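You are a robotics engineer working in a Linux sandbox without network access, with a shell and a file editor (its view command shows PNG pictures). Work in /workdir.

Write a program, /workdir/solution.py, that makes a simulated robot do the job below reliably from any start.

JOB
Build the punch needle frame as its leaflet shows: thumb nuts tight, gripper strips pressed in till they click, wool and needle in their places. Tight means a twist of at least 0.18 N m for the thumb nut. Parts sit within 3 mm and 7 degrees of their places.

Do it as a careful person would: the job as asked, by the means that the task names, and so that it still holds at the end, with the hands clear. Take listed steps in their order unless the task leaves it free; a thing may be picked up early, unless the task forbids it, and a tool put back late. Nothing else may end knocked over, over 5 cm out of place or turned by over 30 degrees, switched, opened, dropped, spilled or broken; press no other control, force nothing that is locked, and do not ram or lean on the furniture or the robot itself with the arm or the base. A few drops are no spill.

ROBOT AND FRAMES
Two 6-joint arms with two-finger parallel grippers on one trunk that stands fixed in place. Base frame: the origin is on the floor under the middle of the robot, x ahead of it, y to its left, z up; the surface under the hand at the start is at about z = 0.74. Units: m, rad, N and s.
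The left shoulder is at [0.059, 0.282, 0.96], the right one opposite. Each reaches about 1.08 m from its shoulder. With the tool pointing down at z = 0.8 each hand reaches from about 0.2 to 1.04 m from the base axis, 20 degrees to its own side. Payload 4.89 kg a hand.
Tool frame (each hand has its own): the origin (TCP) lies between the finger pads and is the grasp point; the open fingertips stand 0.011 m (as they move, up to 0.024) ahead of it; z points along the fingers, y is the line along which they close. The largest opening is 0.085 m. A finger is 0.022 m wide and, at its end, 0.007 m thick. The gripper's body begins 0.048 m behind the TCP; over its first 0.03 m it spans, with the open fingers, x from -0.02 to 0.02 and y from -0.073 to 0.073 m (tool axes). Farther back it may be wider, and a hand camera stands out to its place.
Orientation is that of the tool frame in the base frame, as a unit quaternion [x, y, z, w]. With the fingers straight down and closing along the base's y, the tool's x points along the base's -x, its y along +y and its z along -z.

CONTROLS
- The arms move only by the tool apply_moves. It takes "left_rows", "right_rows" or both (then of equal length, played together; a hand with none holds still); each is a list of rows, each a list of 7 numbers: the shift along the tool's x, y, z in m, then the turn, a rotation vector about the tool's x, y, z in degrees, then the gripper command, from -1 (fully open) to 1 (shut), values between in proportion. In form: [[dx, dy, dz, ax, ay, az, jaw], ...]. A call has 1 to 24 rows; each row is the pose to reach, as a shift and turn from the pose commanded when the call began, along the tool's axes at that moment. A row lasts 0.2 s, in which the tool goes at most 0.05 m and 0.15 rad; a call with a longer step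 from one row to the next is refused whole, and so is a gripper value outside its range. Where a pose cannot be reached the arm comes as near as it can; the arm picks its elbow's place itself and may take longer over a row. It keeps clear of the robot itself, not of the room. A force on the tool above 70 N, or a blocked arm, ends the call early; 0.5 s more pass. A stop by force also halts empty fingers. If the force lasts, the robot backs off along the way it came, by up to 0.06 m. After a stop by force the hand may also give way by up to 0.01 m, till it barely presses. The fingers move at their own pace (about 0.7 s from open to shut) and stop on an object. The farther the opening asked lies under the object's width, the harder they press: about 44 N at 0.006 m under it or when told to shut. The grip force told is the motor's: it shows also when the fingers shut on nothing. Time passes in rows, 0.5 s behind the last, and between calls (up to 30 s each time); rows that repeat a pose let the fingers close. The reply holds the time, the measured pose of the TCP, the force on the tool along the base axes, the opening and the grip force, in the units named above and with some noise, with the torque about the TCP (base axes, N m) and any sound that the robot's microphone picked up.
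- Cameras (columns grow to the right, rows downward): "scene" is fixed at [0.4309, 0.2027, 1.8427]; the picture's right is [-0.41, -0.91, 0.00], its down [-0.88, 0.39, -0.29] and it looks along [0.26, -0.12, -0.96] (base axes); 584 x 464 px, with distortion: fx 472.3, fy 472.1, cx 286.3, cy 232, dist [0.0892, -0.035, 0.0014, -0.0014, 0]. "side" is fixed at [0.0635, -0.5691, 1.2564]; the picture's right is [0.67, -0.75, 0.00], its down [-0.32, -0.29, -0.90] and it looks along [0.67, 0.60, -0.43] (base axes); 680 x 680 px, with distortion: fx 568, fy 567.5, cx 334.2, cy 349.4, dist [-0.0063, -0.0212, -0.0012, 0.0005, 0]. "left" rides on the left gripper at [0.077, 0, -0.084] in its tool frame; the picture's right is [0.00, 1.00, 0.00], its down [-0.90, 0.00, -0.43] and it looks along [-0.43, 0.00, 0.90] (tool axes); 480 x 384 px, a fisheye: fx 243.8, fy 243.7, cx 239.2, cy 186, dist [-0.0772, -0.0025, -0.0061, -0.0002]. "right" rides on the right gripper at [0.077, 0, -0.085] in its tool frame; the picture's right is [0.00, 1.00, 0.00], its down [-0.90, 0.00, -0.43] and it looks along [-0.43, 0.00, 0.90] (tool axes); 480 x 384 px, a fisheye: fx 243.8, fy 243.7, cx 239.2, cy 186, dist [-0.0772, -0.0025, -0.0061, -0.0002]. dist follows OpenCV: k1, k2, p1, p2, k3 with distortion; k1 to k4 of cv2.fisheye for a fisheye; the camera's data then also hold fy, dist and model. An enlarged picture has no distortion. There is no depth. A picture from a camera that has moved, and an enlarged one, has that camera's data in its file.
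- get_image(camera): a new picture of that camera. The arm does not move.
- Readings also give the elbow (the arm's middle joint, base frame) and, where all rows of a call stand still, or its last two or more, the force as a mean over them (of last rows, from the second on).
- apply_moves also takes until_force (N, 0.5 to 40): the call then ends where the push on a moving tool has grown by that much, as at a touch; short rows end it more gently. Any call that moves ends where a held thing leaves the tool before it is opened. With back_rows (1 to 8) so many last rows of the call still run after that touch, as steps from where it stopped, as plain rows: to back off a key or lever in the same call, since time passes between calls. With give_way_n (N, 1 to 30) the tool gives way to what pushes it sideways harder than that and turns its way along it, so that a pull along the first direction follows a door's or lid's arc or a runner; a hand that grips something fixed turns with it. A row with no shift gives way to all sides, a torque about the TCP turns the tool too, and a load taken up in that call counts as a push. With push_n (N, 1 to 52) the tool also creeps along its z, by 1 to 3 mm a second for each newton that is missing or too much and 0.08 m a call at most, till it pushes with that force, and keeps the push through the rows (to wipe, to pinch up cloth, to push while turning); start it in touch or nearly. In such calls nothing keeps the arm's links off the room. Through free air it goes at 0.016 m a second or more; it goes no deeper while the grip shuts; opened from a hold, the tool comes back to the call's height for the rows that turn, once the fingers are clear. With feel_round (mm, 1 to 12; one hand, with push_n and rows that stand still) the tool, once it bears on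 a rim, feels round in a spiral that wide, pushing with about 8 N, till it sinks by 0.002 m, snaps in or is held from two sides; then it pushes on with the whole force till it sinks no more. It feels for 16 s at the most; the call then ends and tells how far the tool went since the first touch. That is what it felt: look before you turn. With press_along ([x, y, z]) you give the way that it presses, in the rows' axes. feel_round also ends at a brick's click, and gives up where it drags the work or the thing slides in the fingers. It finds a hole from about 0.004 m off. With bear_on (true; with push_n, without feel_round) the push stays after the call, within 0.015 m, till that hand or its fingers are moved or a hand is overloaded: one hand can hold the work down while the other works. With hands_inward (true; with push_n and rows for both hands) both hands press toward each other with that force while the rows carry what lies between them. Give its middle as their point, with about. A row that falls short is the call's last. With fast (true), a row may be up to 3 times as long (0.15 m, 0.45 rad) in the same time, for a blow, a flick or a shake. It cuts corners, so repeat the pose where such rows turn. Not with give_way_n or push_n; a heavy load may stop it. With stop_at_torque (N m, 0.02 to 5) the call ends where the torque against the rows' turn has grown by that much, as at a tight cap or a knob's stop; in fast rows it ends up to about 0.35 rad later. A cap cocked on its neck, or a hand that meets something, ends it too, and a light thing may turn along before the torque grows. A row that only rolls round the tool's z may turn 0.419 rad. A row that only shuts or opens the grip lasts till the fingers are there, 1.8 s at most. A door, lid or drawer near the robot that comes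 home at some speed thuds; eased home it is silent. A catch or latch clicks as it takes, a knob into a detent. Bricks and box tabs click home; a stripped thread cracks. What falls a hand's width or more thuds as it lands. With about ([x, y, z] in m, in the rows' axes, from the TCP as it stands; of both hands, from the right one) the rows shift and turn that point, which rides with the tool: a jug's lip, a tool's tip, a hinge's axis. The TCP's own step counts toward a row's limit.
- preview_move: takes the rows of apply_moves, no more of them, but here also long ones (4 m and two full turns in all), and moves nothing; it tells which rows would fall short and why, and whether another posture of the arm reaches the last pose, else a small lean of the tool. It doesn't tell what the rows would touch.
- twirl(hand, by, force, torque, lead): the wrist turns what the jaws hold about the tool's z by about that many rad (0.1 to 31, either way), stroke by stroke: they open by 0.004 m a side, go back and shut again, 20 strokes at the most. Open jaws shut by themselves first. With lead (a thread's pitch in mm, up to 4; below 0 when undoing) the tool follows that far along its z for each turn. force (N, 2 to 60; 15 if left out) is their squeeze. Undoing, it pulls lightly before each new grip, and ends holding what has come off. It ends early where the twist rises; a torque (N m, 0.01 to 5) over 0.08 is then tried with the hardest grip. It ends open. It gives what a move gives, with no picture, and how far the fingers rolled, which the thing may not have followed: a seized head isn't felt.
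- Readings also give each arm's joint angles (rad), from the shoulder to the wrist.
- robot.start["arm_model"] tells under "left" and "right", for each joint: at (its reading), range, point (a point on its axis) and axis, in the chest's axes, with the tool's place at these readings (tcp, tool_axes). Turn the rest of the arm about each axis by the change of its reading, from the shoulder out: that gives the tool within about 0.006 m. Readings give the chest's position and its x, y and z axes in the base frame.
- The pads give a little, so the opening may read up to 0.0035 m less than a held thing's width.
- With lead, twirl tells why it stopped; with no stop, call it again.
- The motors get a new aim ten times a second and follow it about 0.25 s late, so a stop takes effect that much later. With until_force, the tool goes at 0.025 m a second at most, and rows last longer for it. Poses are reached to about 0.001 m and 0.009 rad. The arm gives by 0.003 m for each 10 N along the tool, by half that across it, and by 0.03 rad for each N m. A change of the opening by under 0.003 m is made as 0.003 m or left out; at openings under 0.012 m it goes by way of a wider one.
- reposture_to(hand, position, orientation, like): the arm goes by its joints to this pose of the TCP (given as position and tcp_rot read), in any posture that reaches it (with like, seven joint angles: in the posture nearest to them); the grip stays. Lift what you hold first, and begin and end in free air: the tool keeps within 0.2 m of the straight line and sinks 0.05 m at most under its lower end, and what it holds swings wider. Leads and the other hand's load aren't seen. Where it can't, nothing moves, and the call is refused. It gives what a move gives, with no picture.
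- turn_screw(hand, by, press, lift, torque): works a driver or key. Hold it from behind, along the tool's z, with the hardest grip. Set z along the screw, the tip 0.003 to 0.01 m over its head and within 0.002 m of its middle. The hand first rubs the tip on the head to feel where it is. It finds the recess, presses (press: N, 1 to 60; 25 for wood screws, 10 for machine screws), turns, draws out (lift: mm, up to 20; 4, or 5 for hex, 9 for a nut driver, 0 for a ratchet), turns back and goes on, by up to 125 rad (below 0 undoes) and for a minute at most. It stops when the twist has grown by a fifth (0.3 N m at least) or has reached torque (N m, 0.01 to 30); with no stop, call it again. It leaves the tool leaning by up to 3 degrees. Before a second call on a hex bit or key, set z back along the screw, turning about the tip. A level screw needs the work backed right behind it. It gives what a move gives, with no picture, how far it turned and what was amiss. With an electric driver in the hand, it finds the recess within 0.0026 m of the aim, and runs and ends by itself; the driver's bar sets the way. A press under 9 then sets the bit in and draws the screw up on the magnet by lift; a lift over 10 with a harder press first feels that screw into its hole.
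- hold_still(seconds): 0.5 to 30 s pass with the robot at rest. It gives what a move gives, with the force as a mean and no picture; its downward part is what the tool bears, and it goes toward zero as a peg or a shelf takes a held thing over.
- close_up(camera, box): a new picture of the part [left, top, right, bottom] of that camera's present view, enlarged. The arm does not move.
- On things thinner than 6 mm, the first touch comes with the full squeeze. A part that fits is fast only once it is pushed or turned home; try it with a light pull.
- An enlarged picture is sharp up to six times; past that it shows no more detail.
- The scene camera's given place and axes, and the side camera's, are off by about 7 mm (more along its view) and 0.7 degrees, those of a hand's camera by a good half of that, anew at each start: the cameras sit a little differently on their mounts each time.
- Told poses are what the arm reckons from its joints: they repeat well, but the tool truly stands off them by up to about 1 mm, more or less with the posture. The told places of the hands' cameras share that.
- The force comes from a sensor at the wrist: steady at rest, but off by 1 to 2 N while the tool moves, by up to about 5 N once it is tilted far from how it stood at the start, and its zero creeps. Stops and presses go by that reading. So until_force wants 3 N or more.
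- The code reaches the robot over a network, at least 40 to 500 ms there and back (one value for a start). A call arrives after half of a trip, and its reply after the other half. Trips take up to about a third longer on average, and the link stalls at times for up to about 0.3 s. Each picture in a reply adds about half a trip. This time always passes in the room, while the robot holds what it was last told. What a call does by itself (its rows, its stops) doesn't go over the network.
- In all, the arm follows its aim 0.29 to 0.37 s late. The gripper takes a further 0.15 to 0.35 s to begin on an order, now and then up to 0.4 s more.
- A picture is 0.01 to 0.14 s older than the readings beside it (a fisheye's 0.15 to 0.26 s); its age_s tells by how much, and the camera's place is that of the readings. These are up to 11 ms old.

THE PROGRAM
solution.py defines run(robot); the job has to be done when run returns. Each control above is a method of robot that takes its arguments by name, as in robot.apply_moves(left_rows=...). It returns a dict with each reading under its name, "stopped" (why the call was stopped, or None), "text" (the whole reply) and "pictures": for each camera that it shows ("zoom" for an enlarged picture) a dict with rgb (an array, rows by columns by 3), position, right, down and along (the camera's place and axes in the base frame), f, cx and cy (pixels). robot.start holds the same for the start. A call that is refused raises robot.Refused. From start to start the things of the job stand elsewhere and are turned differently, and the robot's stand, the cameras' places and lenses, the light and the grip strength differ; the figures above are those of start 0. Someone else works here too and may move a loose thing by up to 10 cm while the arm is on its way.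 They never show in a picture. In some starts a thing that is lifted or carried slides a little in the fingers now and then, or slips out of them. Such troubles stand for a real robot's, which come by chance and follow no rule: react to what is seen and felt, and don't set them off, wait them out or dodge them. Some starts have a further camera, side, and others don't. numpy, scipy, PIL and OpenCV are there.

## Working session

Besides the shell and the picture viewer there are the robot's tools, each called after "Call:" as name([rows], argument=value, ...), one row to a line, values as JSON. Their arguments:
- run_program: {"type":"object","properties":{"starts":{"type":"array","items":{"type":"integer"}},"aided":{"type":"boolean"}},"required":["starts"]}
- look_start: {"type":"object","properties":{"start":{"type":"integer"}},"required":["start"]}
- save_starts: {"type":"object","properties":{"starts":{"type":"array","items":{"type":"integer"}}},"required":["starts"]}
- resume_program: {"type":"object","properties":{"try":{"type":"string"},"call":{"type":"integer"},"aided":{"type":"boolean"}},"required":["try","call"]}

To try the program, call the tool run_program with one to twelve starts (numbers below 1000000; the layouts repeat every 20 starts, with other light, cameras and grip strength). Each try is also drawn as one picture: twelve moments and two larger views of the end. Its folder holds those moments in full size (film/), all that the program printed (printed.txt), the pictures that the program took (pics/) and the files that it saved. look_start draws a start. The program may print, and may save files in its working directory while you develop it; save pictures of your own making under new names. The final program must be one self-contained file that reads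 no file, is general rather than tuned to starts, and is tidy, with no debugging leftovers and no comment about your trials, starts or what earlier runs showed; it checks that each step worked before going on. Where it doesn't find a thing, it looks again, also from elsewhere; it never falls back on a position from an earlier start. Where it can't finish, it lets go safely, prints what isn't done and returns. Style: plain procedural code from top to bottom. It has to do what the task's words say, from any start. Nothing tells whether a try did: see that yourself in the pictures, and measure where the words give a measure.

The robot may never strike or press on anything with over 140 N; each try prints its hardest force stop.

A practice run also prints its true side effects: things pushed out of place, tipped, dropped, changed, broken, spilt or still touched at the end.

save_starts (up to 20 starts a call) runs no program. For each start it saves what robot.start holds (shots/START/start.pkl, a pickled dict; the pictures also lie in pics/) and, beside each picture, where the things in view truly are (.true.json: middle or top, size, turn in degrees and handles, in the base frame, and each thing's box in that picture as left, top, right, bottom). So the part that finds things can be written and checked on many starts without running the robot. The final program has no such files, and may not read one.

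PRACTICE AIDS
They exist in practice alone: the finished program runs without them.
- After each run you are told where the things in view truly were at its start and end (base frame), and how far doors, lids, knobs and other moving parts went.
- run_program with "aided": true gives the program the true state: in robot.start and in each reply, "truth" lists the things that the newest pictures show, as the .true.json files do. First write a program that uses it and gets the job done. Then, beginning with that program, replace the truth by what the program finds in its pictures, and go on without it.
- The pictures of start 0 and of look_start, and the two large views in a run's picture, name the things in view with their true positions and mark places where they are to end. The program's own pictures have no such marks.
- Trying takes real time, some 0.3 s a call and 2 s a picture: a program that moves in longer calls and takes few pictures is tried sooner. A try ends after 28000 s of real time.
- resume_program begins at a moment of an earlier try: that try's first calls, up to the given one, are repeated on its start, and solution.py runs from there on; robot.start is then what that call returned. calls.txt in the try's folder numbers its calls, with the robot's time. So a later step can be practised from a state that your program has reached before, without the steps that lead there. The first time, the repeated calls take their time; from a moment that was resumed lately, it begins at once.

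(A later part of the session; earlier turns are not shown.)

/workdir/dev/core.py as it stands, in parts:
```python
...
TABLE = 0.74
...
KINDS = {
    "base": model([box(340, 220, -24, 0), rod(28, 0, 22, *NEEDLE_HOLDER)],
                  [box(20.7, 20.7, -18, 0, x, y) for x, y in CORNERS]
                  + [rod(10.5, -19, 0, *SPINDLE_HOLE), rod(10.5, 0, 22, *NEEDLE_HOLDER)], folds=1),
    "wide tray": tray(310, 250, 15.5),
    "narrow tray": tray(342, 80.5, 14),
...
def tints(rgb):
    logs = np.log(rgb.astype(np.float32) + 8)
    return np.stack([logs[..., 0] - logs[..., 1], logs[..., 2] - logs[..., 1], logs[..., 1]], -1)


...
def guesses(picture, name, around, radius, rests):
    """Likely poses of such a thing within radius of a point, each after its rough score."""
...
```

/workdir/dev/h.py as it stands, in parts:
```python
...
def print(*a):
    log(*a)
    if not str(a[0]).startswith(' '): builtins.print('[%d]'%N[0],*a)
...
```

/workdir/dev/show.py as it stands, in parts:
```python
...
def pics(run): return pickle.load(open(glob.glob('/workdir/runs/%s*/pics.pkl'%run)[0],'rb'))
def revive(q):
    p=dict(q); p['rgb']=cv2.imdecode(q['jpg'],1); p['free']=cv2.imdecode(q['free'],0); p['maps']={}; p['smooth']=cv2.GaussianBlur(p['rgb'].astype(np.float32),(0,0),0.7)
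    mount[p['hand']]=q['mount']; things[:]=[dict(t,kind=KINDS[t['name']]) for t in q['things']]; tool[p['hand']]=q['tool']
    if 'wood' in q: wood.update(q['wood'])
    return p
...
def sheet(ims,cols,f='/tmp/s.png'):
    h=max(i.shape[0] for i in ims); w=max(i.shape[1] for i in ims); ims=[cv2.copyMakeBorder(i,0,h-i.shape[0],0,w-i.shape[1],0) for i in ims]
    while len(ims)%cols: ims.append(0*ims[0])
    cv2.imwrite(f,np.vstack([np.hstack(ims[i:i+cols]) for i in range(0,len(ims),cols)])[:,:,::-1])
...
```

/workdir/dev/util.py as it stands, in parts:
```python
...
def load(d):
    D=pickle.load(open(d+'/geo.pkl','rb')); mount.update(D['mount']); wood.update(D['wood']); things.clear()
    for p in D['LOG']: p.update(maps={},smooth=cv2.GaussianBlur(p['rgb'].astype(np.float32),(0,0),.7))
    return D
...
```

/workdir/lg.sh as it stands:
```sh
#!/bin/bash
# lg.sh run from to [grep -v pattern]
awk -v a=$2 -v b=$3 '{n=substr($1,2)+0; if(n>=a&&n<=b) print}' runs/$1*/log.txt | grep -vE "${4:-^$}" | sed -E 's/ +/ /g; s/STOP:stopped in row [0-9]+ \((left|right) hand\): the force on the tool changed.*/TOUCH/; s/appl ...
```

Call:
run_program(starts=[60,64,65,66,67,68,69,70,72,73,74,76])

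```text
start 60: the program ran to its end; ended at 3250 s after 1022 calls; force stops 0; side effects: none; picture: runs/021_start60/film.png
truly, at the start (base frame, m): frame base middle [0.799, 0.06, 0.763], turned -88.0 degrees; frame leg middle [0.61, -0.349, 0.813], turned -90.0 degrees; frame leg middle [0.682, -0.349, 0.813], turned -90.0 degrees; frame leg middle [0.754, -0.348, 0.813], turned -90.0 degrees; frame leg middle [0.826, -0.348, 0.813], turned -90.0 degrees; long rail middle [0.754, 0.491, 0.756], turned -11.0 degrees; long rail middle [0.743, 0.434, 0.756], turned -11.0 degrees; short rail middle [0.721, 0.389, 0.756], turned 166.0 degrees; short rail middle [0.721, 0.321, 0.756], turned -11.0 degrees; wool spindle middle [0.818, -0.248, 0.791], turned -90.0 degrees; rug wool cake middle [0.609, -0.042, 0.767], turned -59.0 degrees; rug needle middle [0.818, -0.293, 0.809], turned -90.0 degrees; thumb nut middle [0.623, 0.197, 0.754], turned -94.0 degrees; thumb nut middle [0.561, 0.1, 0.748], turned 41.0 degrees; thumb nut middle [0.638, 0.106, 0.754], turned 159.0 degrees; thumb nut middle [0.612, 0.024, 0.754], turned -94.0 degrees
truly, at the end (base frame, m): frame base middle [0.798, 0.061, 0.763], turned -88.0 degrees; frame leg middle [0.716, -0.025, 0.809], turned -88.0 degrees; frame leg middle [0.707, 0.204, 0.809], turned -89.0 degrees; frame leg middle [0.886, -0.018, 0.809], turned -90.0 degrees; frame leg middle [0.877, 0.211, 0.809], turned 0.0 degrees; long rail middle [0.711, 0.09, 0.849], turned -87.0 degrees; long rail middle [0.882, 0.097, 0.849], turned -87.0 degrees; short rail middle [0.791, 0.208, 0.849], turned -178.0 degrees; short rail middle [0.802, -0.022, 0.849], turned 3.0 degrees; wool spindle middle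 [0.864, -0.071, 0.787], turned -147.0 degrees; rug wool cake middle [0.609, -0.042, 0.767], turned -59.0 degrees; rug needle middle [0.818, -0.293, 0.809], turned -90.0 degrees; thumb nut middle [0.717, -0.024, 0.867], turned -140.0 degrees; thumb nut middle [0.707, 0.204, 0.867], turned 25.0 degrees; thumb nut middle [0.877, 0.211, 0.867], turned 142.0 degrees; thumb nut middle [0.886, -0.018, 0.867], turned -113.0 degrees
[317] Setback: the fingers missed the nut.
[565] Setback: the nut has slipped out.
[666] Setback: the nut does not draw tight.
[755] Setback: the nut does not draw tight.
[843] Setback: the nut does not draw tight.
[931] Setback: the nut does not draw tight.
[1019] Setback: the nut does not draw tight.
[1021] LEFT ['nut']
[1021] DONE 12 6400s

start 64: the program ran to its end; ended at 2107 s after 877 calls; force stops 0; side effects: none; picture: runs/021_start64/film.png
truly, at the start (base frame, m): frame base middle [0.698, 0.014, 0.763], turned -91.0 degrees; frame leg middle [0.528, -0.396, 0.813], turned -90.0 degrees; frame leg middle [0.6, -0.396, 0.813], turned -90.0 degrees; frame leg middle [0.672, -0.395, 0.813], turned -90.0 degrees; frame leg middle [0.744, -0.395, 0.813], turned -90.0 degrees; long rail middle [0.648, 0.433, 0.756], turned 5.0 degrees; long rail middle [0.653, 0.375, 0.756], turned 5.0 degrees; short rail middle [0.658, 0.318, 0.756], turned 5.0 degrees; short rail middle [0.663, 0.26, 0.756], turned 5.0 degrees; wool spindle middle [0.735, -0.295, 0.791], turned -90.0 degrees; rug wool cake middle [0.511, -0.098, 0.767], turned -91.0 degrees; rug needle middle [0.735, -0.34, 0.809], turned -90.0 degrees; thumb nut middle [0.457, 0.107, 0.748], turned 43.0 degrees; thumb nut middle [0.515, 0.099, 0.754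], turned -91.0 degrees; thumb nut middle [0.513, 0.041, 0.754], turned -91.0 degrees; thumb nut middle [0.512, -0.017, 0.754], turned -91.0 degrees
truly, at the end (base frame, m): frame base middle [0.696, 0.014, 0.763], turned -91.0 degrees; frame leg middle [0.61, -0.067, 0.809], turned -92.0 degrees; frame leg middle [0.614, 0.162, 0.809], turned -92.0 degrees; frame leg middle [0.78, -0.07, 0.809], turned -90.0 degrees; frame leg middle [0.783, 0.16, 0.809], turned -3.0 degrees; long rail middle [0.611, 0.048, 0.849], turned -91.0 degrees; long rail middle [0.782, 0.046, 0.849], turned -91.0 degrees; short rail middle [0.698, 0.162, 0.849], turned -1.0 degrees; short rail middle [0.694, -0.068, 0.849], turned -1.0 degrees; wool spindle middle [0.754, -0.121, 0.787], turned -32.0 degrees; rug wool cake middle [0.754, -0.122, 0.785], turned -152.0 degrees; rug needle middle [0.635, -0.12, 0.809], turned -120.0 degrees; thumb nut middle [0.61, -0.067, 0.867], turned -8.0 degrees; thumb nut middle [0.783, 0.16, 0.867], turned -80.0 degrees; thumb nut middle [0.614, 0.162, 0.867], turned -109.0 degrees; thumb nut middle [0.78, -0.07, 0.867], turned -114.0 degrees
[728] Setback: the short strip does not go in.
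[876] DONE 19 3802s

start 65: the program ran to its end; ended at 2137 s after 883 calls; force stops 0; side effects: none; picture: runs/021_start65/film.png
truly, at the start (base frame, m): frame base middle [0.631, 0.108, 0.763], turned -90.0 degrees; frame leg middle [0.47, -0.325, 0.813], turned -83.0 degrees; frame leg middle [0.541, -0.316, 0.813], turned -83.0 degrees; frame leg middle [0.613, -0.307, 0.813], turned -83.0 degrees; frame leg middle [0.684, -0.299, 0.813], turned -83.0 degrees; long rail middle [0.572, 0.541, 0.756], turned 7.0 degrees; long rail middle [0.579, 0.483, 0.756], turned 7.0 degrees; short rail middle [0.585, 0.426, 0.756], turned 7.0 degrees; short rail middle [0.592, 0.368, 0.756], turned 7.0 degrees; wool spindle middle [0.664, -0.2, 0.791], turned -83.0 degrees; rug wool cake middle [0.46, -0.01, 0.767], turned -90.0 degrees; rug needle middle [0.669, -0.245, 0.809], turned -83.0 degrees; thumb nut middle [0.46, 0.245, 0.754], turned -90.0 degrees; thumb nut middle [0.476, 0.119, 0.754], turned -135.0 degrees; thumb nut middle [0.402, 0.06, 0.748], turned -170.0 degrees; thumb nut middle [0.466, 0.182, 0.754], turned -162.0 degrees
truly, at the end (base frame, m): frame base middle [0.631, 0.107, 0.763], turned -89.0 degrees; frame leg middle [0.547, 0.023, 0.809], turned -92.0 degrees; frame leg middle [0.545, 0.253, 0.809], turned -1.0 degrees; frame leg middle [0.717, 0.025, 0.809], turned -91.0 degrees; frame leg middle [0.714, 0.255, 0.809], turned -1.0 degrees; long rail middle [0.545, 0.138, 0.849], turned -89.0 degrees; long rail middle [0.716, 0.14, 0.849], turned -89.0 degrees; short rail middle [0.629, 0.254, 0.849], turned 0.0 degrees; short rail middle [0.633, 0.024, 0.849], turned 1.0 degrees; wool spindle middle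 [0.692, -0.028, 0.787], turned -60.0 degrees; rug wool cake middle [0.692, -0.027, 0.785], turned -149.0 degrees; rug needle middle [0.573, -0.029, 0.809], turned -119.0 degrees; thumb nut middle [0.714, 0.255, 0.867], turned -104.0 degrees; thumb nut middle [0.717, 0.025, 0.867], turned 171.0 degrees; thumb nut middle [0.547, 0.023, 0.867], turned 139.0 degrees; thumb nut middle [0.545, 0.253, 0.867], turned 179.0 degrees
[785] Setback: the short strip does not click in.
[882] DONE 19 3999s

start 66: the program ran to its end; ended at 2442 s after 956 calls; force stops 0; side effects: none; picture: runs/021_start66/film.png
truly, at the start (base frame, m): frame base middle [0.769, 0.161, 0.763], turned -89.0 degrees; frame leg middle [0.559, -0.255, 0.813], turned -86.0 degrees; frame leg middle [0.631, -0.25, 0.813], turned -86.0 degrees; frame leg middle [0.703, -0.246, 0.813], turned -86.0 degrees; frame leg middle [0.775, -0.241, 0.813], turned -86.0 degrees; long rail middle [0.66, 0.607, 0.756], turned 5.0 degrees; long rail middle [0.664, 0.549, 0.756], turned 5.0 degrees; short rail middle [0.669, 0.492, 0.756], turned 5.0 degrees; short rail middle [0.674, 0.434, 0.756], turned 5.0 degrees; wool spindle middle [0.761, -0.142, 0.791], turned -86.0 degrees; rug wool cake middle [0.577, 0.047, 0.767], turned -82.0 degrees; rug needle middle [0.763, -0.187, 0.809], turned -86.0 degrees; thumb nut middle [0.564, 0.289, 0.754], turned 91.0 degrees; thumb nut middle [0.551, 0.243, 0.754], turned -82.0 degrees; thumb nut middle [0.578, 0.2, 0.754], turned 47.0 degrees; thumb nut middle [0.549, 0.107, 0.754], turned 33.0 degrees
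truly, at the end (base frame, m): frame base middle [0.77, 0.161, 0.763], turned -89.0 degrees; frame leg middle [0.686, 0.077, 0.809], turned -91.0 degrees; frame leg middle [0.683, 0.307, 0.809], turned -91.0 degrees; frame leg middle [0.853, 0.309, 0.809], turned -1.0 degrees; frame leg middle [0.856, 0.08, 0.809], turned -91.0 degrees; long rail middle [0.684, 0.192, 0.849], turned -89.0 degrees; long rail middle [0.855, 0.195, 0.849], turned -89.0 degrees; short rail middle [0.767, 0.308, 0.849], turned 1.0 degrees; short rail middle [0.771, 0.078, 0.849], turned 1.0 degrees; wool spindle middle [0.832, 0.028, 0.787], turned -85.0 degrees; rug wool cake middle [0.832, 0.027, 0.785], turned -142.0 degrees; rug needle middle [0.712, 0.025, 0.809], turned -121.0 degrees; thumb nut middle [0.853, 0.309, 0.867], turned 70.0 degrees; thumb nut middle [0.683, 0.307, 0.867], turned -98.0 degrees; thumb nut middle [0.856, 0.08, 0.867], turned -2.0 degrees; thumb nut middle [0.686, 0.077, 0.867], turned -13.0 degrees
[81] Setback: there is no way to take the leg.
[95] Setback: there is no way to take the leg.
[103] Setback: there is no way to take the leg.
[677] Setback: there is no way to take the long strip.
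[724] Setback: there is no way to take the long strip.
[732] Setback: there is no way to take the long strip.
[740] Setback: there is no way to take the long strip.
[754] Setback: there is no way to take the short strip.
[804] Setback: there is no way to take the short strip.
[813] Setback: there is no way to take the short strip.
[822] Setback: there is no way to take the short strip.
[933] Setback: there is no way to take the short strip.
[942] Setback: there is no way to take the short strip.
[951] Setback: there is no way to take the short strip.
[955] LEFT ['short strip']
[955] DONE 18 4172s

start 67: the program ran to its end; ended at 87 s after 34 calls; force stops 0; side effects: none; picture: runs/021_start67/film.png
truly, at the start (base frame, m): frame base middle [0.629, 0.114, 0.763], turned -91.0 degrees; frame leg middle [0.501, -0.291, 0.813], turned -91.0 degrees; frame leg middle [0.573, -0.292, 0.813], turned -91.0 degrees; frame leg middle [0.645, -0.293, 0.813], turned -91.0 degrees; frame leg middle [0.717, -0.294, 0.813], turned -91.0 degrees; long rail middle [0.592, 0.565, 0.756], turned 5.0 degrees; long rail middle [0.597, 0.507, 0.756], turned 5.0 degrees; short rail middle [0.602, 0.449, 0.756], turned 5.0 degrees; short rail middle [0.608, 0.392, 0.756], turned 5.0 degrees; wool spindle middle [0.71, -0.193, 0.791], turned -91.0 degrees; rug wool cake middle [0.46, -0.01, 0.767], turned -90.0 degrees; rug needle middle [0.71, -0.238, 0.809], turned -91.0 degrees; thumb nut middle [0.473, 0.235, 0.754], turned 166.0 degrees; thumb nut middle [0.47, 0.179, 0.754], turned 17.0 degrees; thumb nut middle [0.46, 0.129, 0.754], turned -90.0 degrees; thumb nut middle [0.461, 0.054, 0.754], turned -145.0 degrees
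truly, at the end (base frame, m): frame base middle [0.629, 0.114, 0.763], turned -91.0 degrees; frame leg middle [0.501, -0.291, 0.813], turned -91.0 degrees; frame leg middle [0.573, -0.292, 0.813], turned -91.0 degrees; frame leg middle [0.645, -0.293, 0.813], turned -91.0 degrees; frame leg middle [0.717, -0.294, 0.813], turned -91.0 degrees; long rail middle [0.592, 0.565, 0.756], turned 5.0 degrees; long rail middle [0.597, 0.507, 0.756], turned 5.0 degrees; short rail middle [0.602, 0.449, 0.756], turned 5.0 degrees; short rail middle [0.608, 0.392, 0.756], turned 5.0 degrees; wool spindle middle [0.71, -0.193, 0.791], turned -91.0 degrees; rug wool cake middle [0.46, -0.01, 0.767], turned -90.0 degrees; rug needle middle [0.71, -0.238, 0.809], turned -91.0 degrees; thumb nut middle [0.473, 0.235, 0.754], turned 166.0 degrees; thumb nut middle [0.47, 0.179, 0.754], turned 17.0 degrees; thumb nut middle [0.46, 0.129, 0.754], turned -90.0 degrees; thumb nut middle [0.461, 0.054, 0.754], turned -145.0 degrees
[34] GAVE UP the base was not found

start 68: the program ran to its end; ended at 2157 s after 882 calls; force stops 0; side effects: none; picture: runs/021_start68/film.png
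truly, at the start (base frame, m): frame base middle [0.79, 0.011, 0.763], turned -87.0 degrees; frame leg middle [0.661, -0.412, 0.813], turned -87.0 degrees; frame leg middle [0.733, -0.408, 0.813], turned -87.0 degrees; frame leg middle [0.805, -0.405, 0.813], turned -87.0 degrees; frame leg middle [0.876, -0.402, 0.813], turned -87.0 degrees; long rail middle [0.711, 0.461, 0.756], turned 23.0 degrees; long rail middle [0.734, 0.408, 0.756], turned 23.0 degrees; short rail middle [0.756, 0.354, 0.756], turned 23.0 degrees; short rail middle [0.779, 0.301, 0.756], turned 23.0 degrees; wool spindle middle [0.864, -0.302, 0.791], turned -87.0 degrees; rug wool cake middle [0.602, -0.127, 0.767], turned -175.0 degrees; rug needle middle [0.866, -0.347, 0.809], turned -87.0 degrees; thumb nut middle [0.593, 0.04, 0.754], turned 75.0 degrees; thumb nut middle [0.61, 0.087, 0.754], turned -90.0 degrees; thumb nut middle [0.554, 0.106, 0.748], turned -20.0 degrees; thumb nut middle [0.61, -0.029, 0.754], turned -90.0 degrees
truly, at the end (base frame, m): frame base middle [0.789, 0.01, 0.763], turned -87.0 degrees; frame leg middle [0.708, -0.076, 0.809], turned -89.0 degrees; frame leg middle [0.697, 0.153, 0.809], turned -90.0 degrees; frame leg middle [0.878, -0.069, 0.809], turned -89.0 degrees; frame leg middle [0.867, 0.161, 0.809], turned 1.0 degrees; long rail middle [0.703, 0.039, 0.849], turned -87.0 degrees; long rail middle [0.873, 0.047, 0.849], turned -87.0 degrees; short rail middle [0.782, 0.158, 0.849], turned 2.0 degrees; short rail middle [0.792, -0.072, 0.849], turned 3.0 degrees; wool spindle middle [0.855, -0.122, 0.787], turned -28.0 degrees; rug wool cake middle [0.855, -0.121, 0.785], turned 96.0 degrees; rug needle middle [0.735, -0.127, 0.809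], turned -120.0 degrees; thumb nut middle [0.708, -0.076, 0.867], turned 27.0 degrees; thumb nut middle [0.867, 0.161, 0.867], turned -76.0 degrees; thumb nut middle [0.697, 0.153, 0.867], turned -36.0 degrees; thumb nut middle [0.878, -0.069, 0.867], turned -140.0 degrees
[633] Setback: the long strip does not sit in its place.
[645] Setback: the long strip does not sit in its place.
[657] Setback: the long strip does not sit in its place.
[723] Setback: the right hand has no clear way.
[855] Setback: the long strip does not sit in its place.
[867] Setback: the long strip does not sit in its place.
[879] Setback: the long strip does not sit in its place.
[881] LEFT ['long strip']
[881] DONE 18 3752s

start 69: the program ran to its end; ended at 2268 s after 1009 calls; force stops 0; side effects: none; picture: runs/021_start69/film.png
truly, at the start (base frame, m): frame base middle [0.782, 0.21, 0.763], turned -90.0 degrees; frame leg middle [0.651, -0.223, 0.813], turned -82.0 degrees; frame leg middle [0.722, -0.213, 0.813], turned -82.0 degrees; frame leg middle [0.793, -0.203, 0.813], turned -82.0 degrees; frame leg middle [0.865, -0.193, 0.813], turned -82.0 degrees; long rail middle [0.743, 0.62, 0.756], turned -4.0 degrees; long rail middle [0.74, 0.562, 0.756], turned -4.0 degrees; short rail middle [0.736, 0.504, 0.756], turned -4.0 degrees; short rail middle [0.732, 0.447, 0.756], turned -4.0 degrees; wool spindle middle [0.843, -0.095, 0.791], turned -82.0 degrees; rug wool cake middle [0.616, 0.079, 0.767], turned -36.0 degrees; rug needle middle [0.849, -0.14, 0.809], turned -82.0 degrees; thumb nut middle [0.611, 0.334, 0.754], turned -3.0 degrees; thumb nut middle [0.6, 0.244, 0.754], turned -149.0 degrees; thumb nut middle [0.553, 0.312, 0.748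], turned 71.0 degrees; thumb nut middle [0.615, 0.154, 0.754], turned 24.0 degrees
truly, at the end (base frame, m): frame base middle [0.782, 0.21, 0.763], turned -90.0 degrees; frame leg middle [0.697, 0.127, 0.809], turned -92.0 degrees; frame leg middle [0.697, 0.357, 0.809], turned -92.0 degrees; frame leg middle [0.867, 0.126, 0.809], turned -1.0 degrees; frame leg middle [0.868, 0.357, 0.809], turned -1.0 degrees; long rail middle [0.697, 0.242, 0.849], turned -90.0 degrees; long rail middle [0.868, 0.242, 0.849], turned -90.0 degrees; short rail middle [0.782, 0.357, 0.849], turned 0.0 degrees; short rail middle [0.783, 0.126, 0.849], turned 0.0 degrees; wool spindle middle [0.842, 0.074, 0.787], turned -63.0 degrees; rug wool cake middle [0.841, 0.075, 0.785], turned -97.0 degrees; rug needle middle [0.722, 0.075, 0.809], turned -120.0 degrees; thumb nut middle [0.868, 0.357, 0.867], turned -20.0 degrees; thumb nut middle [0.697, 0.357, 0.867], turned -165.0 degrees; thumb nut middle [0.697, 0.127, 0.867], turned 55.0 degrees; thumb nut middle [0.867, 0.126, 0.867], turned 6.0 degrees
[88] Setback: the spindle does not go in.
[328] Setback: the fingers met something on their way to the long rail.
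[1008] DONE 19 4137s

start 70: the program ran to its end; ended at 2161 s after 1041 calls; force stops 1, the hardest at 70 N; side effects: none; picture: runs/021_start70/film.png
truly, at the start (base frame, m): frame base middle [0.795, 0.103, 0.763], turned -89.0 degrees; frame leg middle [0.624, -0.295, 0.813], turned -90.0 degrees; frame leg middle [0.696, -0.295, 0.813], turned -90.0 degrees; frame leg middle [0.768, -0.295, 0.813], turned -90.0 degrees; frame leg middle [0.84, -0.295, 0.813], turned -90.0 degrees; long rail middle [0.76, 0.522, 0.756], turned 1.0 degrees; long rail middle [0.761, 0.464, 0.756], turned 1.0 degrees; short rail middle [0.761, 0.406, 0.756], turned 1.0 degrees; short rail middle [0.762, 0.348, 0.756], turned 1.0 degrees; wool spindle middle [0.832, -0.195, 0.791], turned -90.0 degrees; rug wool cake middle [0.6, 0.002, 0.767], turned -93.0 degrees; rug needle middle [0.832, -0.24, 0.809], turned -90.0 degrees; thumb nut middle [0.612, 0.257, 0.754], turned -93.0 degrees; thumb nut middle [0.609, 0.199, 0.754], turned -93.0 degrees; thumb nut middle [0.606, 0.141, 0.754], turned -93.0 degrees; thumb nut middle [0.603, 0.083, 0.754], turned -93.0 degrees
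truly, at the end (base frame, m): frame base middle [0.798, 0.102, 0.763], turned -90.0 degrees; frame leg middle [0.714, 0.018, 0.809], turned -92.0 degrees; frame leg middle [0.712, 0.248, 0.809], turned -92.0 degrees; frame leg middle [0.884, 0.019, 0.809], turned -92.0 degrees; frame leg middle [0.882, 0.249, 0.809], turned -2.0 degrees; long rail middle [0.713, 0.133, 0.849], turned -90.0 degrees; long rail middle [0.883, 0.135, 0.849], turned -89.0 degrees; short rail middle [0.797, 0.249, 0.849], turned 1.0 degrees; short rail middle [0.798, 0.018, 0.849], turned 0.0 degrees; wool spindle middle [0.859, -0.033, 0.787], turned -120.0 degrees; rug wool cake middle [0.859, -0.034, 0.785], turned 147.0 degrees; rug needle middle [0.739, -0.034, 0.809], turned -119.0 degrees; thumb nut middle [0.882, 0.249, 0.867], turned -113.0 degrees; thumb nut middle [0.712, 0.248, 0.867], turned -113.0 degrees; thumb nut middle [0.714, 0.018, 0.867], turned -110.0 degrees; thumb nut middle [0.884, 0.019, 0.867], turned -110.0 degrees
[282] Setback: the short rail has slipped out.
[332] Setback: the short rail does not sit in its place.
[699] Setback: the long strip does not sit in its place.
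[709] Setback: the long strip does not sit in its place.
[726] Setback: the long strip is stuck.
[741] Setback: the fingers missed the long strip.
[758] Setback: the long strip is stuck.
[775] Setback: the long strip is stuck.
[955] Setback: the long strip is stuck.
[972] Setback: the long strip is stuck.
[987] Setback: the fingers missed the long strip.
[1004] Setback: the long strip is stuck.
[1021] Setback: the long strip is stuck.
[1038] Setback: the long strip is stuck.
[1040] LEFT ['long strip', 'long strip']
[1040] DONE 17 3910s

start 72: the program ran to its end; ended at 708 s after 342 calls; force stops 0; side effects: none; picture: runs/021_start72/film.png
truly, at the start (base frame, m): frame base middle [0.801, 0.206, 0.763], turned -88.0 degrees; frame leg middle [0.607, -0.198, 0.813], turned -91.0 degrees; frame leg middle [0.679, -0.199, 0.813], turned -91.0 degrees; frame leg middle [0.751, -0.2, 0.813], turned -91.0 degrees; frame leg middle [0.823, -0.201, 0.813], turned -91.0 degrees; long rail middle [0.725, 0.618, 0.756], turned 2.0 degrees; long rail middle [0.728, 0.56, 0.756], turned 2.0 degrees; short rail middle [0.73, 0.502, 0.756], turned 2.0 degrees; short rail middle [0.733, 0.445, 0.756], turned 2.0 degrees; wool spindle middle [0.817, -0.101, 0.791], turned -91.0 degrees; rug wool cake middle [0.61, 0.09, 0.767], turned -90.0 degrees; rug needle middle [0.816, -0.146, 0.809], turned -91.0 degrees; thumb nut middle [0.61, 0.345, 0.754], turned -90.0 degrees; thumb nut middle [0.624, 0.302, 0.754], turned -8.0 degrees; thumb nut middle [0.593, 0.186, 0.754], turned -156.0 degrees; thumb nut middle [0.553, 0.326, 0.748], turned -129.0 degrees
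truly, at the end (base frame, m): frame base middle [0.799, 0.206, 0.763], turned -88.0 degrees; frame leg middle [0.716, 0.121, 0.809], turned -89.0 degrees; frame leg middle [0.71, 0.351, 0.809], turned -89.0 degrees; frame leg middle [0.886, 0.125, 0.809], turned -89.0 degrees; frame leg middle [0.881, 0.355, 0.809], turned 90.0 degrees; long rail middle [0.719, 0.444, 0.776], turned -36.0 degrees; long rail middle [0.884, 0.241, 0.849], turned -88.0 degrees; short rail middle [0.73, 0.503, 0.756], turned 3.0 degrees; short rail middle [0.733, 0.443, 0.756], turned 2.0 degrees; wool spindle middle [0.863, 0.072, 0.787], turned -83.0 degrees; rug wool cake middle [0.61, 0.09, 0.767], turned -90.0 degrees; rug needle middle [0.816, -0.146, 0.809], turned -91.0 degrees; thumb nut middle [0.61, 0.345, 0.754], turned -90.0 degrees; thumb nut middle [0.624, 0.302, 0.754], turned -8.0 degrees; thumb nut middle [0.593, 0.186, 0.754], turned -156.0 degrees; thumb nut middle [0.553, 0.326, 0.748], turned -129.0 degrees
[79] Setback: the leg has slipped out.
[224] Setback: the long rail does not sit in its place.
[249] Setback: the long rail has slipped out.
[264] Setback: the fingers met something on their way to the long rail.
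[274] Setback: the long rail has been moved.
[307] Setback: the long rail has been moved.
[333] Setback: there is no way to take the long rail.
[339] Setback: there is no way to take the long rail.
[341] LEFT ['long rail']
[341] DONE 6 980s

start 73: the program ran to its end; ended at 1528 s after 646 calls; force stops 0; side effects: none; picture: runs/021_start73/film.png
truly, at the start (base frame, m): frame base middle [0.787, 0.218, 0.763], turned -91.0 degrees; frame leg middle [0.657, -0.194, 0.813], turned -91.0 degrees; frame leg middle [0.729, -0.195, 0.813], turned -91.0 degrees; frame leg middle [0.801, -0.195, 0.813], turned -91.0 degrees; frame leg middle [0.873, -0.196, 0.813], turned -91.0 degrees; long rail middle [0.718, 0.645, 0.756], turned -2.0 degrees; long rail middle [0.716, 0.587, 0.756], turned -2.0 degrees; short rail middle [0.713, 0.529, 0.756], turned -2.0 degrees; short rail middle [0.711, 0.471, 0.756], turned -2.0 degrees; wool spindle middle [0.866, -0.096, 0.791], turned -91.0 degrees; rug wool cake middle [0.6, 0.068, 0.767], turned -70.0 degrees; rug needle middle [0.866, -0.141, 0.809], turned -91.0 degrees; thumb nut middle [0.613, 0.349, 0.754], turned 103.0 degrees; thumb nut middle [0.609, 0.28, 0.754], turned -90.0 degrees; thumb nut middle [0.609, 0.222, 0.754], turned -90.0 degrees; thumb nut middle [0.608, 0.164, 0.754], turned -90.0 degrees
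truly, at the end (base frame, m): frame base middle [0.787, 0.218, 0.763], turned -91.0 degrees; frame leg middle [0.701, 0.135, 0.809], turned -93.0 degrees; frame leg middle [0.704, 0.366, 0.809], turned -93.0 degrees; frame leg middle [0.872, 0.134, 0.809], turned -3.0 degrees; frame leg middle [0.874, 0.364, 0.809], turned 180.0 degrees; long rail middle [0.702, 0.251, 0.849], turned -91.0 degrees; long rail middle [0.873, 0.248, 0.849], turned -90.0 degrees; short rail middle [0.789, 0.365, 0.849], turned -1.0 degrees; short rail middle [0.787, 0.134, 0.849], turned -1.0 degrees; wool spindle middle [0.846, 0.082, 0.787], turned -55.0 degrees; rug wool cake middle [0.6, 0.068, 0.767], turned -70.0 degrees; rug needle middle [0.866, -0.141, 0.809], turned -91.0 degrees; thumb nut middle [0.911, 0.393, 0.748], turned -175.0 degrees; thumb nut middle [0.704, 0.366, 0.867], turned -114.0 degrees; thumb nut middle [0.701, 0.135, 0.867], turned -113.0 degrees; thumb nut middle [0.872, 0.134, 0.867], turned -109.0 degrees
[208] Setback: the long rail has slipped out.
[306] Setback: the short rail has slipped out.
[365] Setback: the nut does not draw tight.
[383] Setback: there is no way to take the nut.
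[390] Setback: there is no way to take the nut.
[628] Setback: there is no way to take the nut.
[635] Setback: there is no way to take the nut.
[642] Setback: there is no way to take the nut.
[645] LEFT ['nut']
[645] DONE 12 2662s

start 74: the program ran to its end; ended at 755 s after 325 calls; force stops 0; side effects: none; picture: runs/021_start74/film.png
truly, at the start (base frame, m): frame base middle [0.856, 0.161, 0.763], turned -91.0 degrees; frame leg middle [0.674, -0.284, 0.813], turned -80.0 degrees; frame leg middle [0.745, -0.272, 0.813], turned -80.0 degrees; frame leg middle [0.816, -0.259, 0.813], turned -80.0 degrees; frame leg middle [0.886, -0.247, 0.813], turned -80.0 degrees; long rail middle [0.746, 0.59, 0.756], turned 1.0 degrees; long rail middle [0.747, 0.532, 0.756], turned 1.0 degrees; short rail middle [0.748, 0.474, 0.756], turned 1.0 degrees; short rail middle [0.749, 0.416, 0.756], turned 1.0 degrees; wool spindle middle [0.862, -0.15, 0.791], turned -80.0 degrees; rug wool cake middle [0.665, 0.038, 0.767], turned -92.0 degrees; rug needle middle [0.869, -0.194, 0.809], turned -80.0 degrees; thumb nut middle [0.618, 0.295, 0.748], turned 72.0 degrees; thumb nut middle [0.673, 0.235, 0.754], turned -92.0 degrees; thumb nut middle [0.671, 0.177, 0.754], turned -92.0 degrees; thumb nut middle [0.669, 0.119, 0.754], turned -92.0 degrees
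truly, at the end (base frame, m): frame base middle [0.856, 0.161, 0.763], turned -90.0 degrees; frame leg middle [0.772, 0.309, 0.809], turned 0.0 degrees; frame leg middle [0.94, 0.077, 0.809], turned 0.0 degrees; frame leg middle [0.942, 0.307, 0.809], turned -91.0 degrees; frame leg middle [0.899, -0.315, 0.762], turned 100.0 degrees; long rail middle [0.746, 0.59, 0.756], turned 1.0 degrees; long rail middle [0.747, 0.532, 0.756], turned 1.0 degrees; short rail middle [0.748, 0.474, 0.756], turned 1.0 degrees; short rail middle [0.749, 0.416, 0.756], turned 1.0 degrees; wool spindle middle [0.914, 0.025, 0.787], turned -31.0 degrees; rug wool cake middle [0.665, 0.038, 0.767], turned -92.0 degrees; rug needle middle [0.869, -0.194, 0.809], turned -80.0 degrees; thumb nut middle [0.618, 0.295, 0.748], turned 72.0 degrees; thumb nut middle [0.673, 0.235, 0.754], turned -92.0 degrees; thumb nut middle [0.671, 0.177, 0.754], turned -92.0 degrees; thumb nut middle [0.669, 0.119, 0.754], turned -92.0 degrees
[72] Setback: the leg has slipped out.
[269] Setback: there is no way to take the leg.
[277] Setback: there is no way to take the leg.
[285] Setback: there is no way to take the leg.
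[305] Setback: there is no way to take the leg.
[313] Setback: there is no way to take the leg.
[321] Setback: there is no way to take the leg.
[324] LEFT ['leg']
[324] DONE 4 956s

start 76: the program ran to its end; ended at 2203 s after 982 calls; force stops 0; side effects: none; picture: runs/021_start76/film.png
truly, at the start (base frame, m): frame base middle [0.682, 0.21, 0.763], turned -90.0 degrees; frame leg middle [0.524, -0.195, 0.813], turned -90.0 degrees; frame leg middle [0.596, -0.195, 0.813], turned -90.0 degrees; frame leg middle [0.668, -0.195, 0.813], turned -90.0 degrees; frame leg middle [0.74, -0.195, 0.813], turned -90.0 degrees; long rail middle [0.615, 0.651, 0.756], turned -6.0 degrees; long rail middle [0.61, 0.593, 0.756], turned -6.0 degrees; short rail middle [0.604, 0.535, 0.756], turned -6.0 degrees; short rail middle [0.598, 0.478, 0.756], turned -6.0 degrees; wool spindle middle [0.732, -0.095, 0.791], turned -90.0 degrees; rug wool cake middle [0.487, 0.087, 0.767], turned -91.0 degrees; rug needle middle [0.732, -0.14, 0.809], turned -90.0 degrees; thumb nut middle [0.491, 0.342, 0.754], turned -91.0 degrees; thumb nut middle [0.49, 0.284, 0.754], turned -91.0 degrees; thumb nut middle [0.489, 0.226, 0.754], turned -91.0 degrees; thumb nut middle [0.49, 0.18, 0.754], turned 144.0 degrees
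truly, at the end (base frame, m): frame base middle [0.686, 0.212, 0.763], turned -90.0 degrees; frame leg middle [0.601, 0.129, 0.809], turned -91.0 degrees; frame leg middle [0.601, 0.359, 0.809], turned -92.0 degrees; frame leg middle [0.77, 0.129, 0.809], turned -91.0 degrees; frame leg middle [0.771, 0.359, 0.809], turned -2.0 degrees; long rail middle [0.601, 0.243, 0.849], turned -90.0 degrees; long rail middle [0.771, 0.244, 0.849], turned -90.0 degrees; short rail middle [0.686, 0.359, 0.849], turned 0.0 degrees; short rail middle [0.685, 0.129, 0.849], turned 0.0 degrees; wool spindle middle [0.745, 0.077, 0.787], turned -61.0 degrees; rug wool cake middle [0.745, 0.076, 0.785], turned -151.0 degrees; rug needle middle [0.626, 0.077, 0.809], turned -92.0 degrees; thumb nut middle [0.771, 0.359, 0.867], turned -111.0 degrees; thumb nut middle [0.601, 0.359, 0.867], turned -109.0 degrees; thumb nut middle [0.601, 0.129, 0.867], turned -134.0 degrees; thumb nut middle [0.77, 0.129, 0.867], turned -170.0 degrees
[267] Setback: the short rail does not sit in its place.
[277] Setback: the short rail does not sit in its place.
[287] Setback: the short rail does not sit in its place.
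[342] Setback: the short rail does not sit in its place.
[692] Setback: there is no way to take the long strip.
[753] Setback: there is no way to take the long strip.
[761] Setback: there is no way to take the long strip.
[769] Setback: there is no way to take the long strip.
[786] Setback: the short strip has slipped out.
[962] Setback: there is no way to take the long strip.
[970] Setback: there is no way to take the long strip.
[978] Setback: there is no way to take the long strip.
[981] LEFT ['long strip']
[981] DONE 18 4010s
```

```bash
cd /workdir; W=170 ./lg.sh 021_start67 0 40; python3 - <<'E'
import sys; sys.path.insert(0,'/workdir/dev')
from show import *
P=pics('021_start67'); print([(q['n'],q['by']) for q in P])
sheet([cv2.resize(revive(q)['rgb'],None,fx=.66,fy=.66) for q in P[:8]],4)
E
```

```text
[18] ! the base does not show where it was
[28] ! the base does not show where it was
[34] ! the base was not found
[34] GAVE UP the base was not found
[(6, 'look<find_base'), (9, 'look<find_base'), (12, 'look<calibrate'), (14, 'look<calibrate'), (16, 'look<calibrate'), (18, 'look<calibrate'), (20, 'look<find_base'), (22, 'look<calibrate'), (24, 'look<calibrate'), (26, 'look<calibrate'), (28, 'look<calibrate'), (31, 'look<find_base'), (34, 'look<find_base')]
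```

View /tmp/s.png

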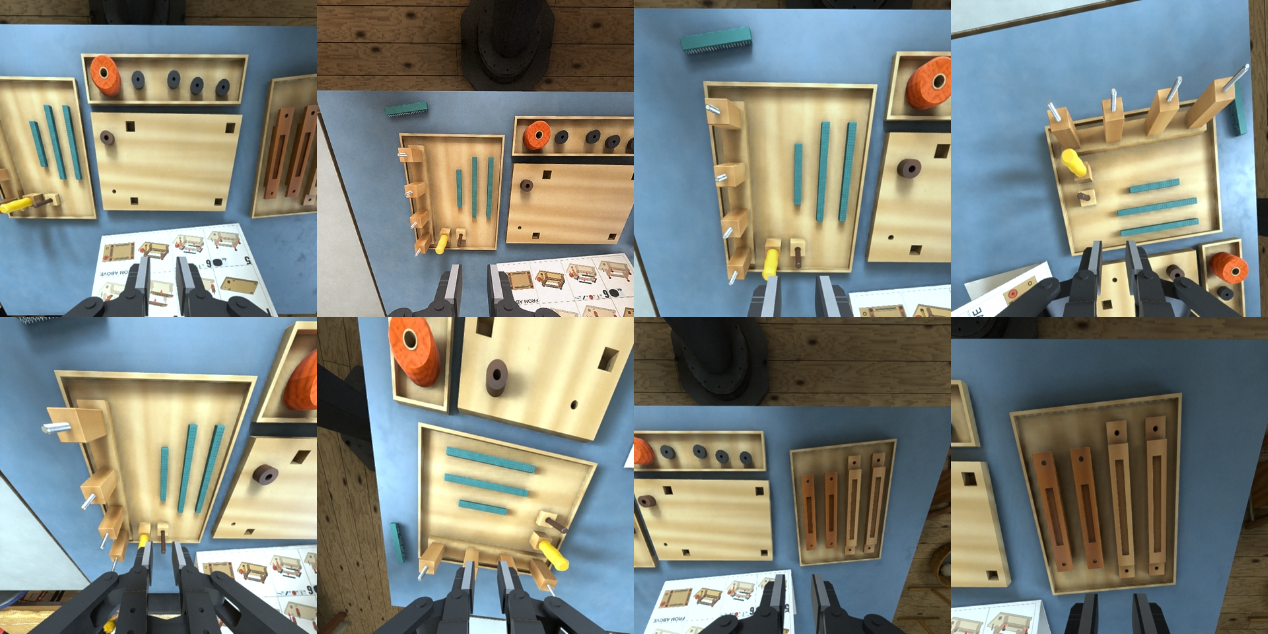

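```bash
cd /workdir && cat > /tmp/q.py <<'E'
import sys; sys.path.insert(0,'/workdir/dev')
from show import *
np.set_printoptions(precision=2,suppress=True)
for d in sorted(glob.glob('runs/02[01]*/pics.pkl')+glob.glob('runs/019*/pics.pkl')):
    P=pickle.load(open(d,'rb'))
    if 'wood' in P[-1]: print(d[5:16],P[-1]['wood']['left'],P[-1]['wood']['right'])
P=pics('021_start67'); p=revive(P[0]); print(np.median(tints(p['smooth'][200:280,180:320]).reshape(-1,3),0))
pt=np.array([.72,.1,TABLE]); print([(round(s,2),T[:2,3]) for s,T in guesses(p,'base',pt,.2,KINDS['base']['rests'])])
E
python3 /tmp/q.py
```

```text
019_start40 [ 0.22 -0.39  4.94] [ 0.23 -0.41  5.05]
019_start41 [ 0.21 -0.3   5.26] [ 0.22 -0.31  5.31]
019_start42 [ 0.2  -0.4   5.28] [ 0.2  -0.42  5.27]
019_start43 [ 0.24 -0.43  5.12] [ 0.23 -0.39  4.99]
020_start44 [ 0.28 -0.42  5.25] [ 0.25 -0.4   5.25]
020_start45 [ 0.21 -0.33  5.01] [ 0.21 -0.37  5.08]
020_start46 [ 0.21 -0.41  5.08] [ 0.26 -0.45  5.14]
020_start47 [ 0.23 -0.36  5.3 ] [ 0.21 -0.38  5.2 ]
020_start48 [ 0.19 -0.34  4.9 ] [ 0.26 -0.38  5.03]
020_start49 [ 0.24 -0.4   5.12] [ 0.25 -0.42  5.04]
020_start50 [ 0.22 -0.36  5.24] [ 0.26 -0.41  5.15]
020_start51 [ 0.23 -0.4   5.16] [ 0.25 -0.4   5.26]
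020_start52 [ 0.22 -0.38  5.22] [ 0.23 -0.41  5.08]
020_start53 [ 0.25 -0.41  5.  ] [ 0.26 -0.41  5.18]
020_start54 [ 0.25 -0.42  5.13] [ 0.28 -0.45  5.17]
020_start55 [ 0.25 -0.41  5.31] [ 0.24 -0.4   5.27]
021_start60 [ 0.3  -0.45  5.18] [ 0.3  -0.47  4.99]
021_start64 [ 0.25 -0.4   5.23] [ 0.25 -0.38  5.22]
021_start65 [ 0.25 -0.38  5.08] [ 0.26 -0.4   5.09]
021_start66 [ 0.24 -0.33  5.08] [ 0.27 -0.37  5.15]
021_start67 [ 0.23 -0.37  5.24] [ 0.23 -0.37  5.24]
021_start68 [ 0.26 -0.46  5.14] [ 0.25 -0.44  5.1 ]
021_start69 [ 0.14 -0.37  5.43] [ 0.23 -0.37  5.18]
021_start70 [ 0.25 -0.37  5.03] [ 0.25 -0.37  4.99]
021_start72 [ 0.24 -0.39  5.12] [ 0.25 -0.41  5.17]
021_start73 [ 0.19 -0.3   5.26] [ 0.21 -0.33  5.34]
021_start74 [ 0.25 -0.43  5.12] [ 0.25 -0.46  5.02]
021_start76 [ 0.2  -0.37  5.3 ] [ 0.2  -0.38  5.16]
[ 0.07 -0.27  5.36]
[]
```

```bash
cd /workdir && W=150 ./lg.sh 021_start60 552 760 'trim|check_base' | sed 's/{.stop_at_torque.: 0.14}//' | awk '!/ \. (left|right)  p/ || (c++%4==0)'; grep -h "tight " runs/021*/log.txt | awk '{printf "%s %s %s %s %s; ", $3,$4,$5,$(NF-1),$NF}'
```

```text
[554] fit examine nut 0.95 d [ 0.9 -0.2 -1. ] [0 0 0] at [609.8 143.2 744.9] 
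[554] plan nut left cost 0.03 lean 0 open 39 grasp [-0. 0. 29.6] 1s
[557] fit take_hold nut 0.94 d [-0.3 0.3 0. ] [0 0 0] at [609.5 143.5 744.9] 
[561] . left {'until_force': 5.0} p [609. 143.4 774.1] F [0.8, 1.2, -0.4] M [-0.13, 0.13, -0.03] w 39.2 g 0 
[562] closed w 28.1 g 36 [0.5, 0.5, -0.3]
[563] . left {'until_force': 8} p [609.2 143.9 824.3] F [0.2, 0.1, -0.2] M [0.01, 0.02, -0.04] w 28.1 g 36 
[564] fit check_grip nut 0.83 d [-1.2 -0.1 -0.1] [0 0 0] at [610.3 143.8 794.8] 
[565] . left {} p [674.4 32.5 896.9] F [0.3, 0.0, -0.7] M [0.03, 0.05, -0.04] w 20.5 g 0 STOP:stopped in row 6 (left hand): the held thing left the to
[565] ! the nut has slipped out
[565] Setback: the nut has slipped out.
[567] == 12 nut
[575] fit examine nut 0.42 d [ 0.7 0.6 -0.1] [0 0 0] at [625.5 73.7 745.7] 
[575] fit examine nut 0.68 d [ 1.5 0.8 -4.8] [ 55 -32 92] at [626.6 74.3 741. ] 
[575] plan nut left cost 0.37 lean 4 open 39 grasp [-0. 0. 32.6] 1s
[578] fit take_hold nut 0.85 d [ 0.1 -0.6 -0.1] [0 0 0] at [626.6 73.7 741. ] 
[582] . left {'until_force': 5.0} p [626.6 71.3 774. ] F [0.3, 0.7, -0.3] M [-0.06, 0.05, -0.01] w 39.2 g 0 
[583] closed w 28.1 g 36 [0.4, 0.8, -0.4]
[584] . left {'until_force': 8} p [625.9 71.7 823.9] F [0.7, 0.6, -1.0] M [-0.04, 0.09, -0.06] w 28.1 g 36 
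[585] fit check_grip nut 0.59 d [ 0.8 -0.3 0. ] [0 0 0] at [625.9 73.6 791.3] 
[585] fit check_grip nut 0.58 d [ 0.1 -0.1 -0.1] [0 0 0] at [625.8 73.6 791.4] 
[587] fit check_grip nut 0.62 d [ 0.2 -0.1 0. ] [0 0 0] at [714.5 -25.8 892.4] 
[587] fit check_grip nut 0.59 d [-0. -0.1 0.1] [0 3 0] at [714.5 -25.9 892.3] 
[589] fit take_aim leg 0.83 d [ 0.2 0.1 -0. ] [ 1 -1 0] at [716.9 -27.2 745.5] 
[593] . left {'until_force': 5.0} p [717.3 -27.3 890.8] F [1.0, 0.0, -0.4] M [0.04, 0.06, -0.02] w 28.1 g 36 
[593] lower nut short -5.8
[595] . left  p [715.7 -27.7 891. ] F [0.2, 0.0, -0.4] M [0.01, 0.03, -0.03] w 27.7 g 36 
[607] . left  p [716.2 -27.9 890.8] F [0.4, 0.1, -0.5] M [0.02, 0.05, -0.04] w 27.7 g 36 
[619] . left  p [716.1 -27.6 891.3] F [0.7, 1.0, 2.1] M [-0.07, 0.09, -0.01] w 27.7 g 32 
[631] . left  p [716.5 -26.8 891.1] F [0.2, 0.0, -0.5] M [-0.01, 0.08, -0.04] w 27.7 g 32 
[643] . left  p [716.2 -27.8 891.1] F [0.9, 1.5, 2.6] M [-0.07, 0.18, 0.0] w 27.7 g 32 
[655] . left  p [715.5 -27.9 891.1] F [0.5, 0.7, -0.7] M [-0.06, 0.08, -0.05] w 27.4 g 32 
[666] ! the nut does not draw tight
[666] Setback: the nut does not draw tight.
[668] == 12 nut
[673] fit examine nut 0.69 d [ 0.2 1. -2.1] [0 0 0] at [716.5 -26.2 856. ] 
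[673] fit examine nut 0.73 d [ 0.4 0.3 -1.5] [20 -1 0] at [716.9 -25.7 854.6] 
[677] fit take_hold nut 0.50 d [-0.8 1.1 0. ] [0 0 0] at [715.7 -25.1 856.1] 
[681] . left {'until_force': 5.0} p [715.6 -25.2 885.5] F [0.9, 0.4, -0.7] M [-0.02, 0.13, -0.02] w 39.2 g 0 
[682] closed w 27.4 g 28 [0.8, 0.1, -0.4]
[684] . left  p [716.2 -26.1 885.6] F [0.4, 0.1, -0.6] M [0.01, 0.04, -0.04] w 27.4 g 32 
[696] . left  p [716. -25.8 885.5] F [0.6, 0.2, 0.2] M [0.01, 0.1, -0.05] w 27.4 g 29 
[708] . left  p [715.6 -25.9 885.8] F [1.2, -0.1, -0.3] M [0.02, 0.14, -0.05] w 26.6 g 29 
[720] . left  p [715.8 -25.5 885.9] F [1.1, -0.4, -0.5] M [0.05, 0.11, -0.03] w 26.6 g 29 
[732] . left  p [715.7 -25.8 886. ] F [2.2, 0.9, -1.0] M [0.01, 0.06, -0.04] w 27.4 g 29 
[744] . left  p [715.8 -25.3 886.4] F [0.3, -2.4, -0.5] M [-0.01, 0.12, -0.04] w 27.4 g 29 
[755] ! the nut does not draw tight
[755] Setback: the nut does not draw tight.
[757] == 12 nut
[0.01, -0.06, 0.37] calls 46; [0.39, -0.1, 0.36] calls 48; [0.19, 0.23, 0.27] calls 44; [-0.04, 0.16, 0.27] calls 47; [0.04, 0.17, 0.37] calls 41; [-0.03, 0.01, 0.34] calls 44; [-0.22, 0.0, 0.29] calls 49; [-0.03, -0.02, 0.28] calls 43; [-0.13, -0.24, 0.35] calls 45; [0.2, 0.57, 0.3] calls 44; [0.15, 0.01, 0.36] calls 45; [-0.05, 0.17, 0.36] calls 46; [0.01, -0.02, 0.3] calls 56; [-0.05, 0.36, 0.3] calls 44; [0.01, 0.02, 0.28] calls 46; [0.0, -0.01, 0.35] calls 47; [0.0, 0.07, 0.36] calls 47; [0.09, 0.13, 0.3] calls 44; [0.35, -0.01, 0.33] calls 46; [-0.02, 0.08, 0.32] calls 44; [0.07, -0.15, 0.33] calls 44; [0.15, -0.11, 0.31] calls 47; [0.34, 0.17, 0.33] calls 45; [0.04, 0.0, 0.35] calls 43; [-0.05, -0.23, 0.26] calls 47; [0.1, 0.21, 0.39] calls 45; [0.03, 0.03, 0.32] calls 44; [-0.03, 0.09, 0.32] calls 47; [-0.12, 0.06, 0.35] calls 48; [0.11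, -0.09, 0.38] calls 48; [-0.15, 0.13, 0.31] calls 46; [-0.3, 0.18, 0.3] calls 42; [-0.04, 0.24, 0.34] calls 47; [-0.15, 0.06, 0.33] calls 47; 
```

```bash
cd /workdir && python3 dev/show.py 021_start60 573 575 585 671 673 564
```

```text
(no output)
```

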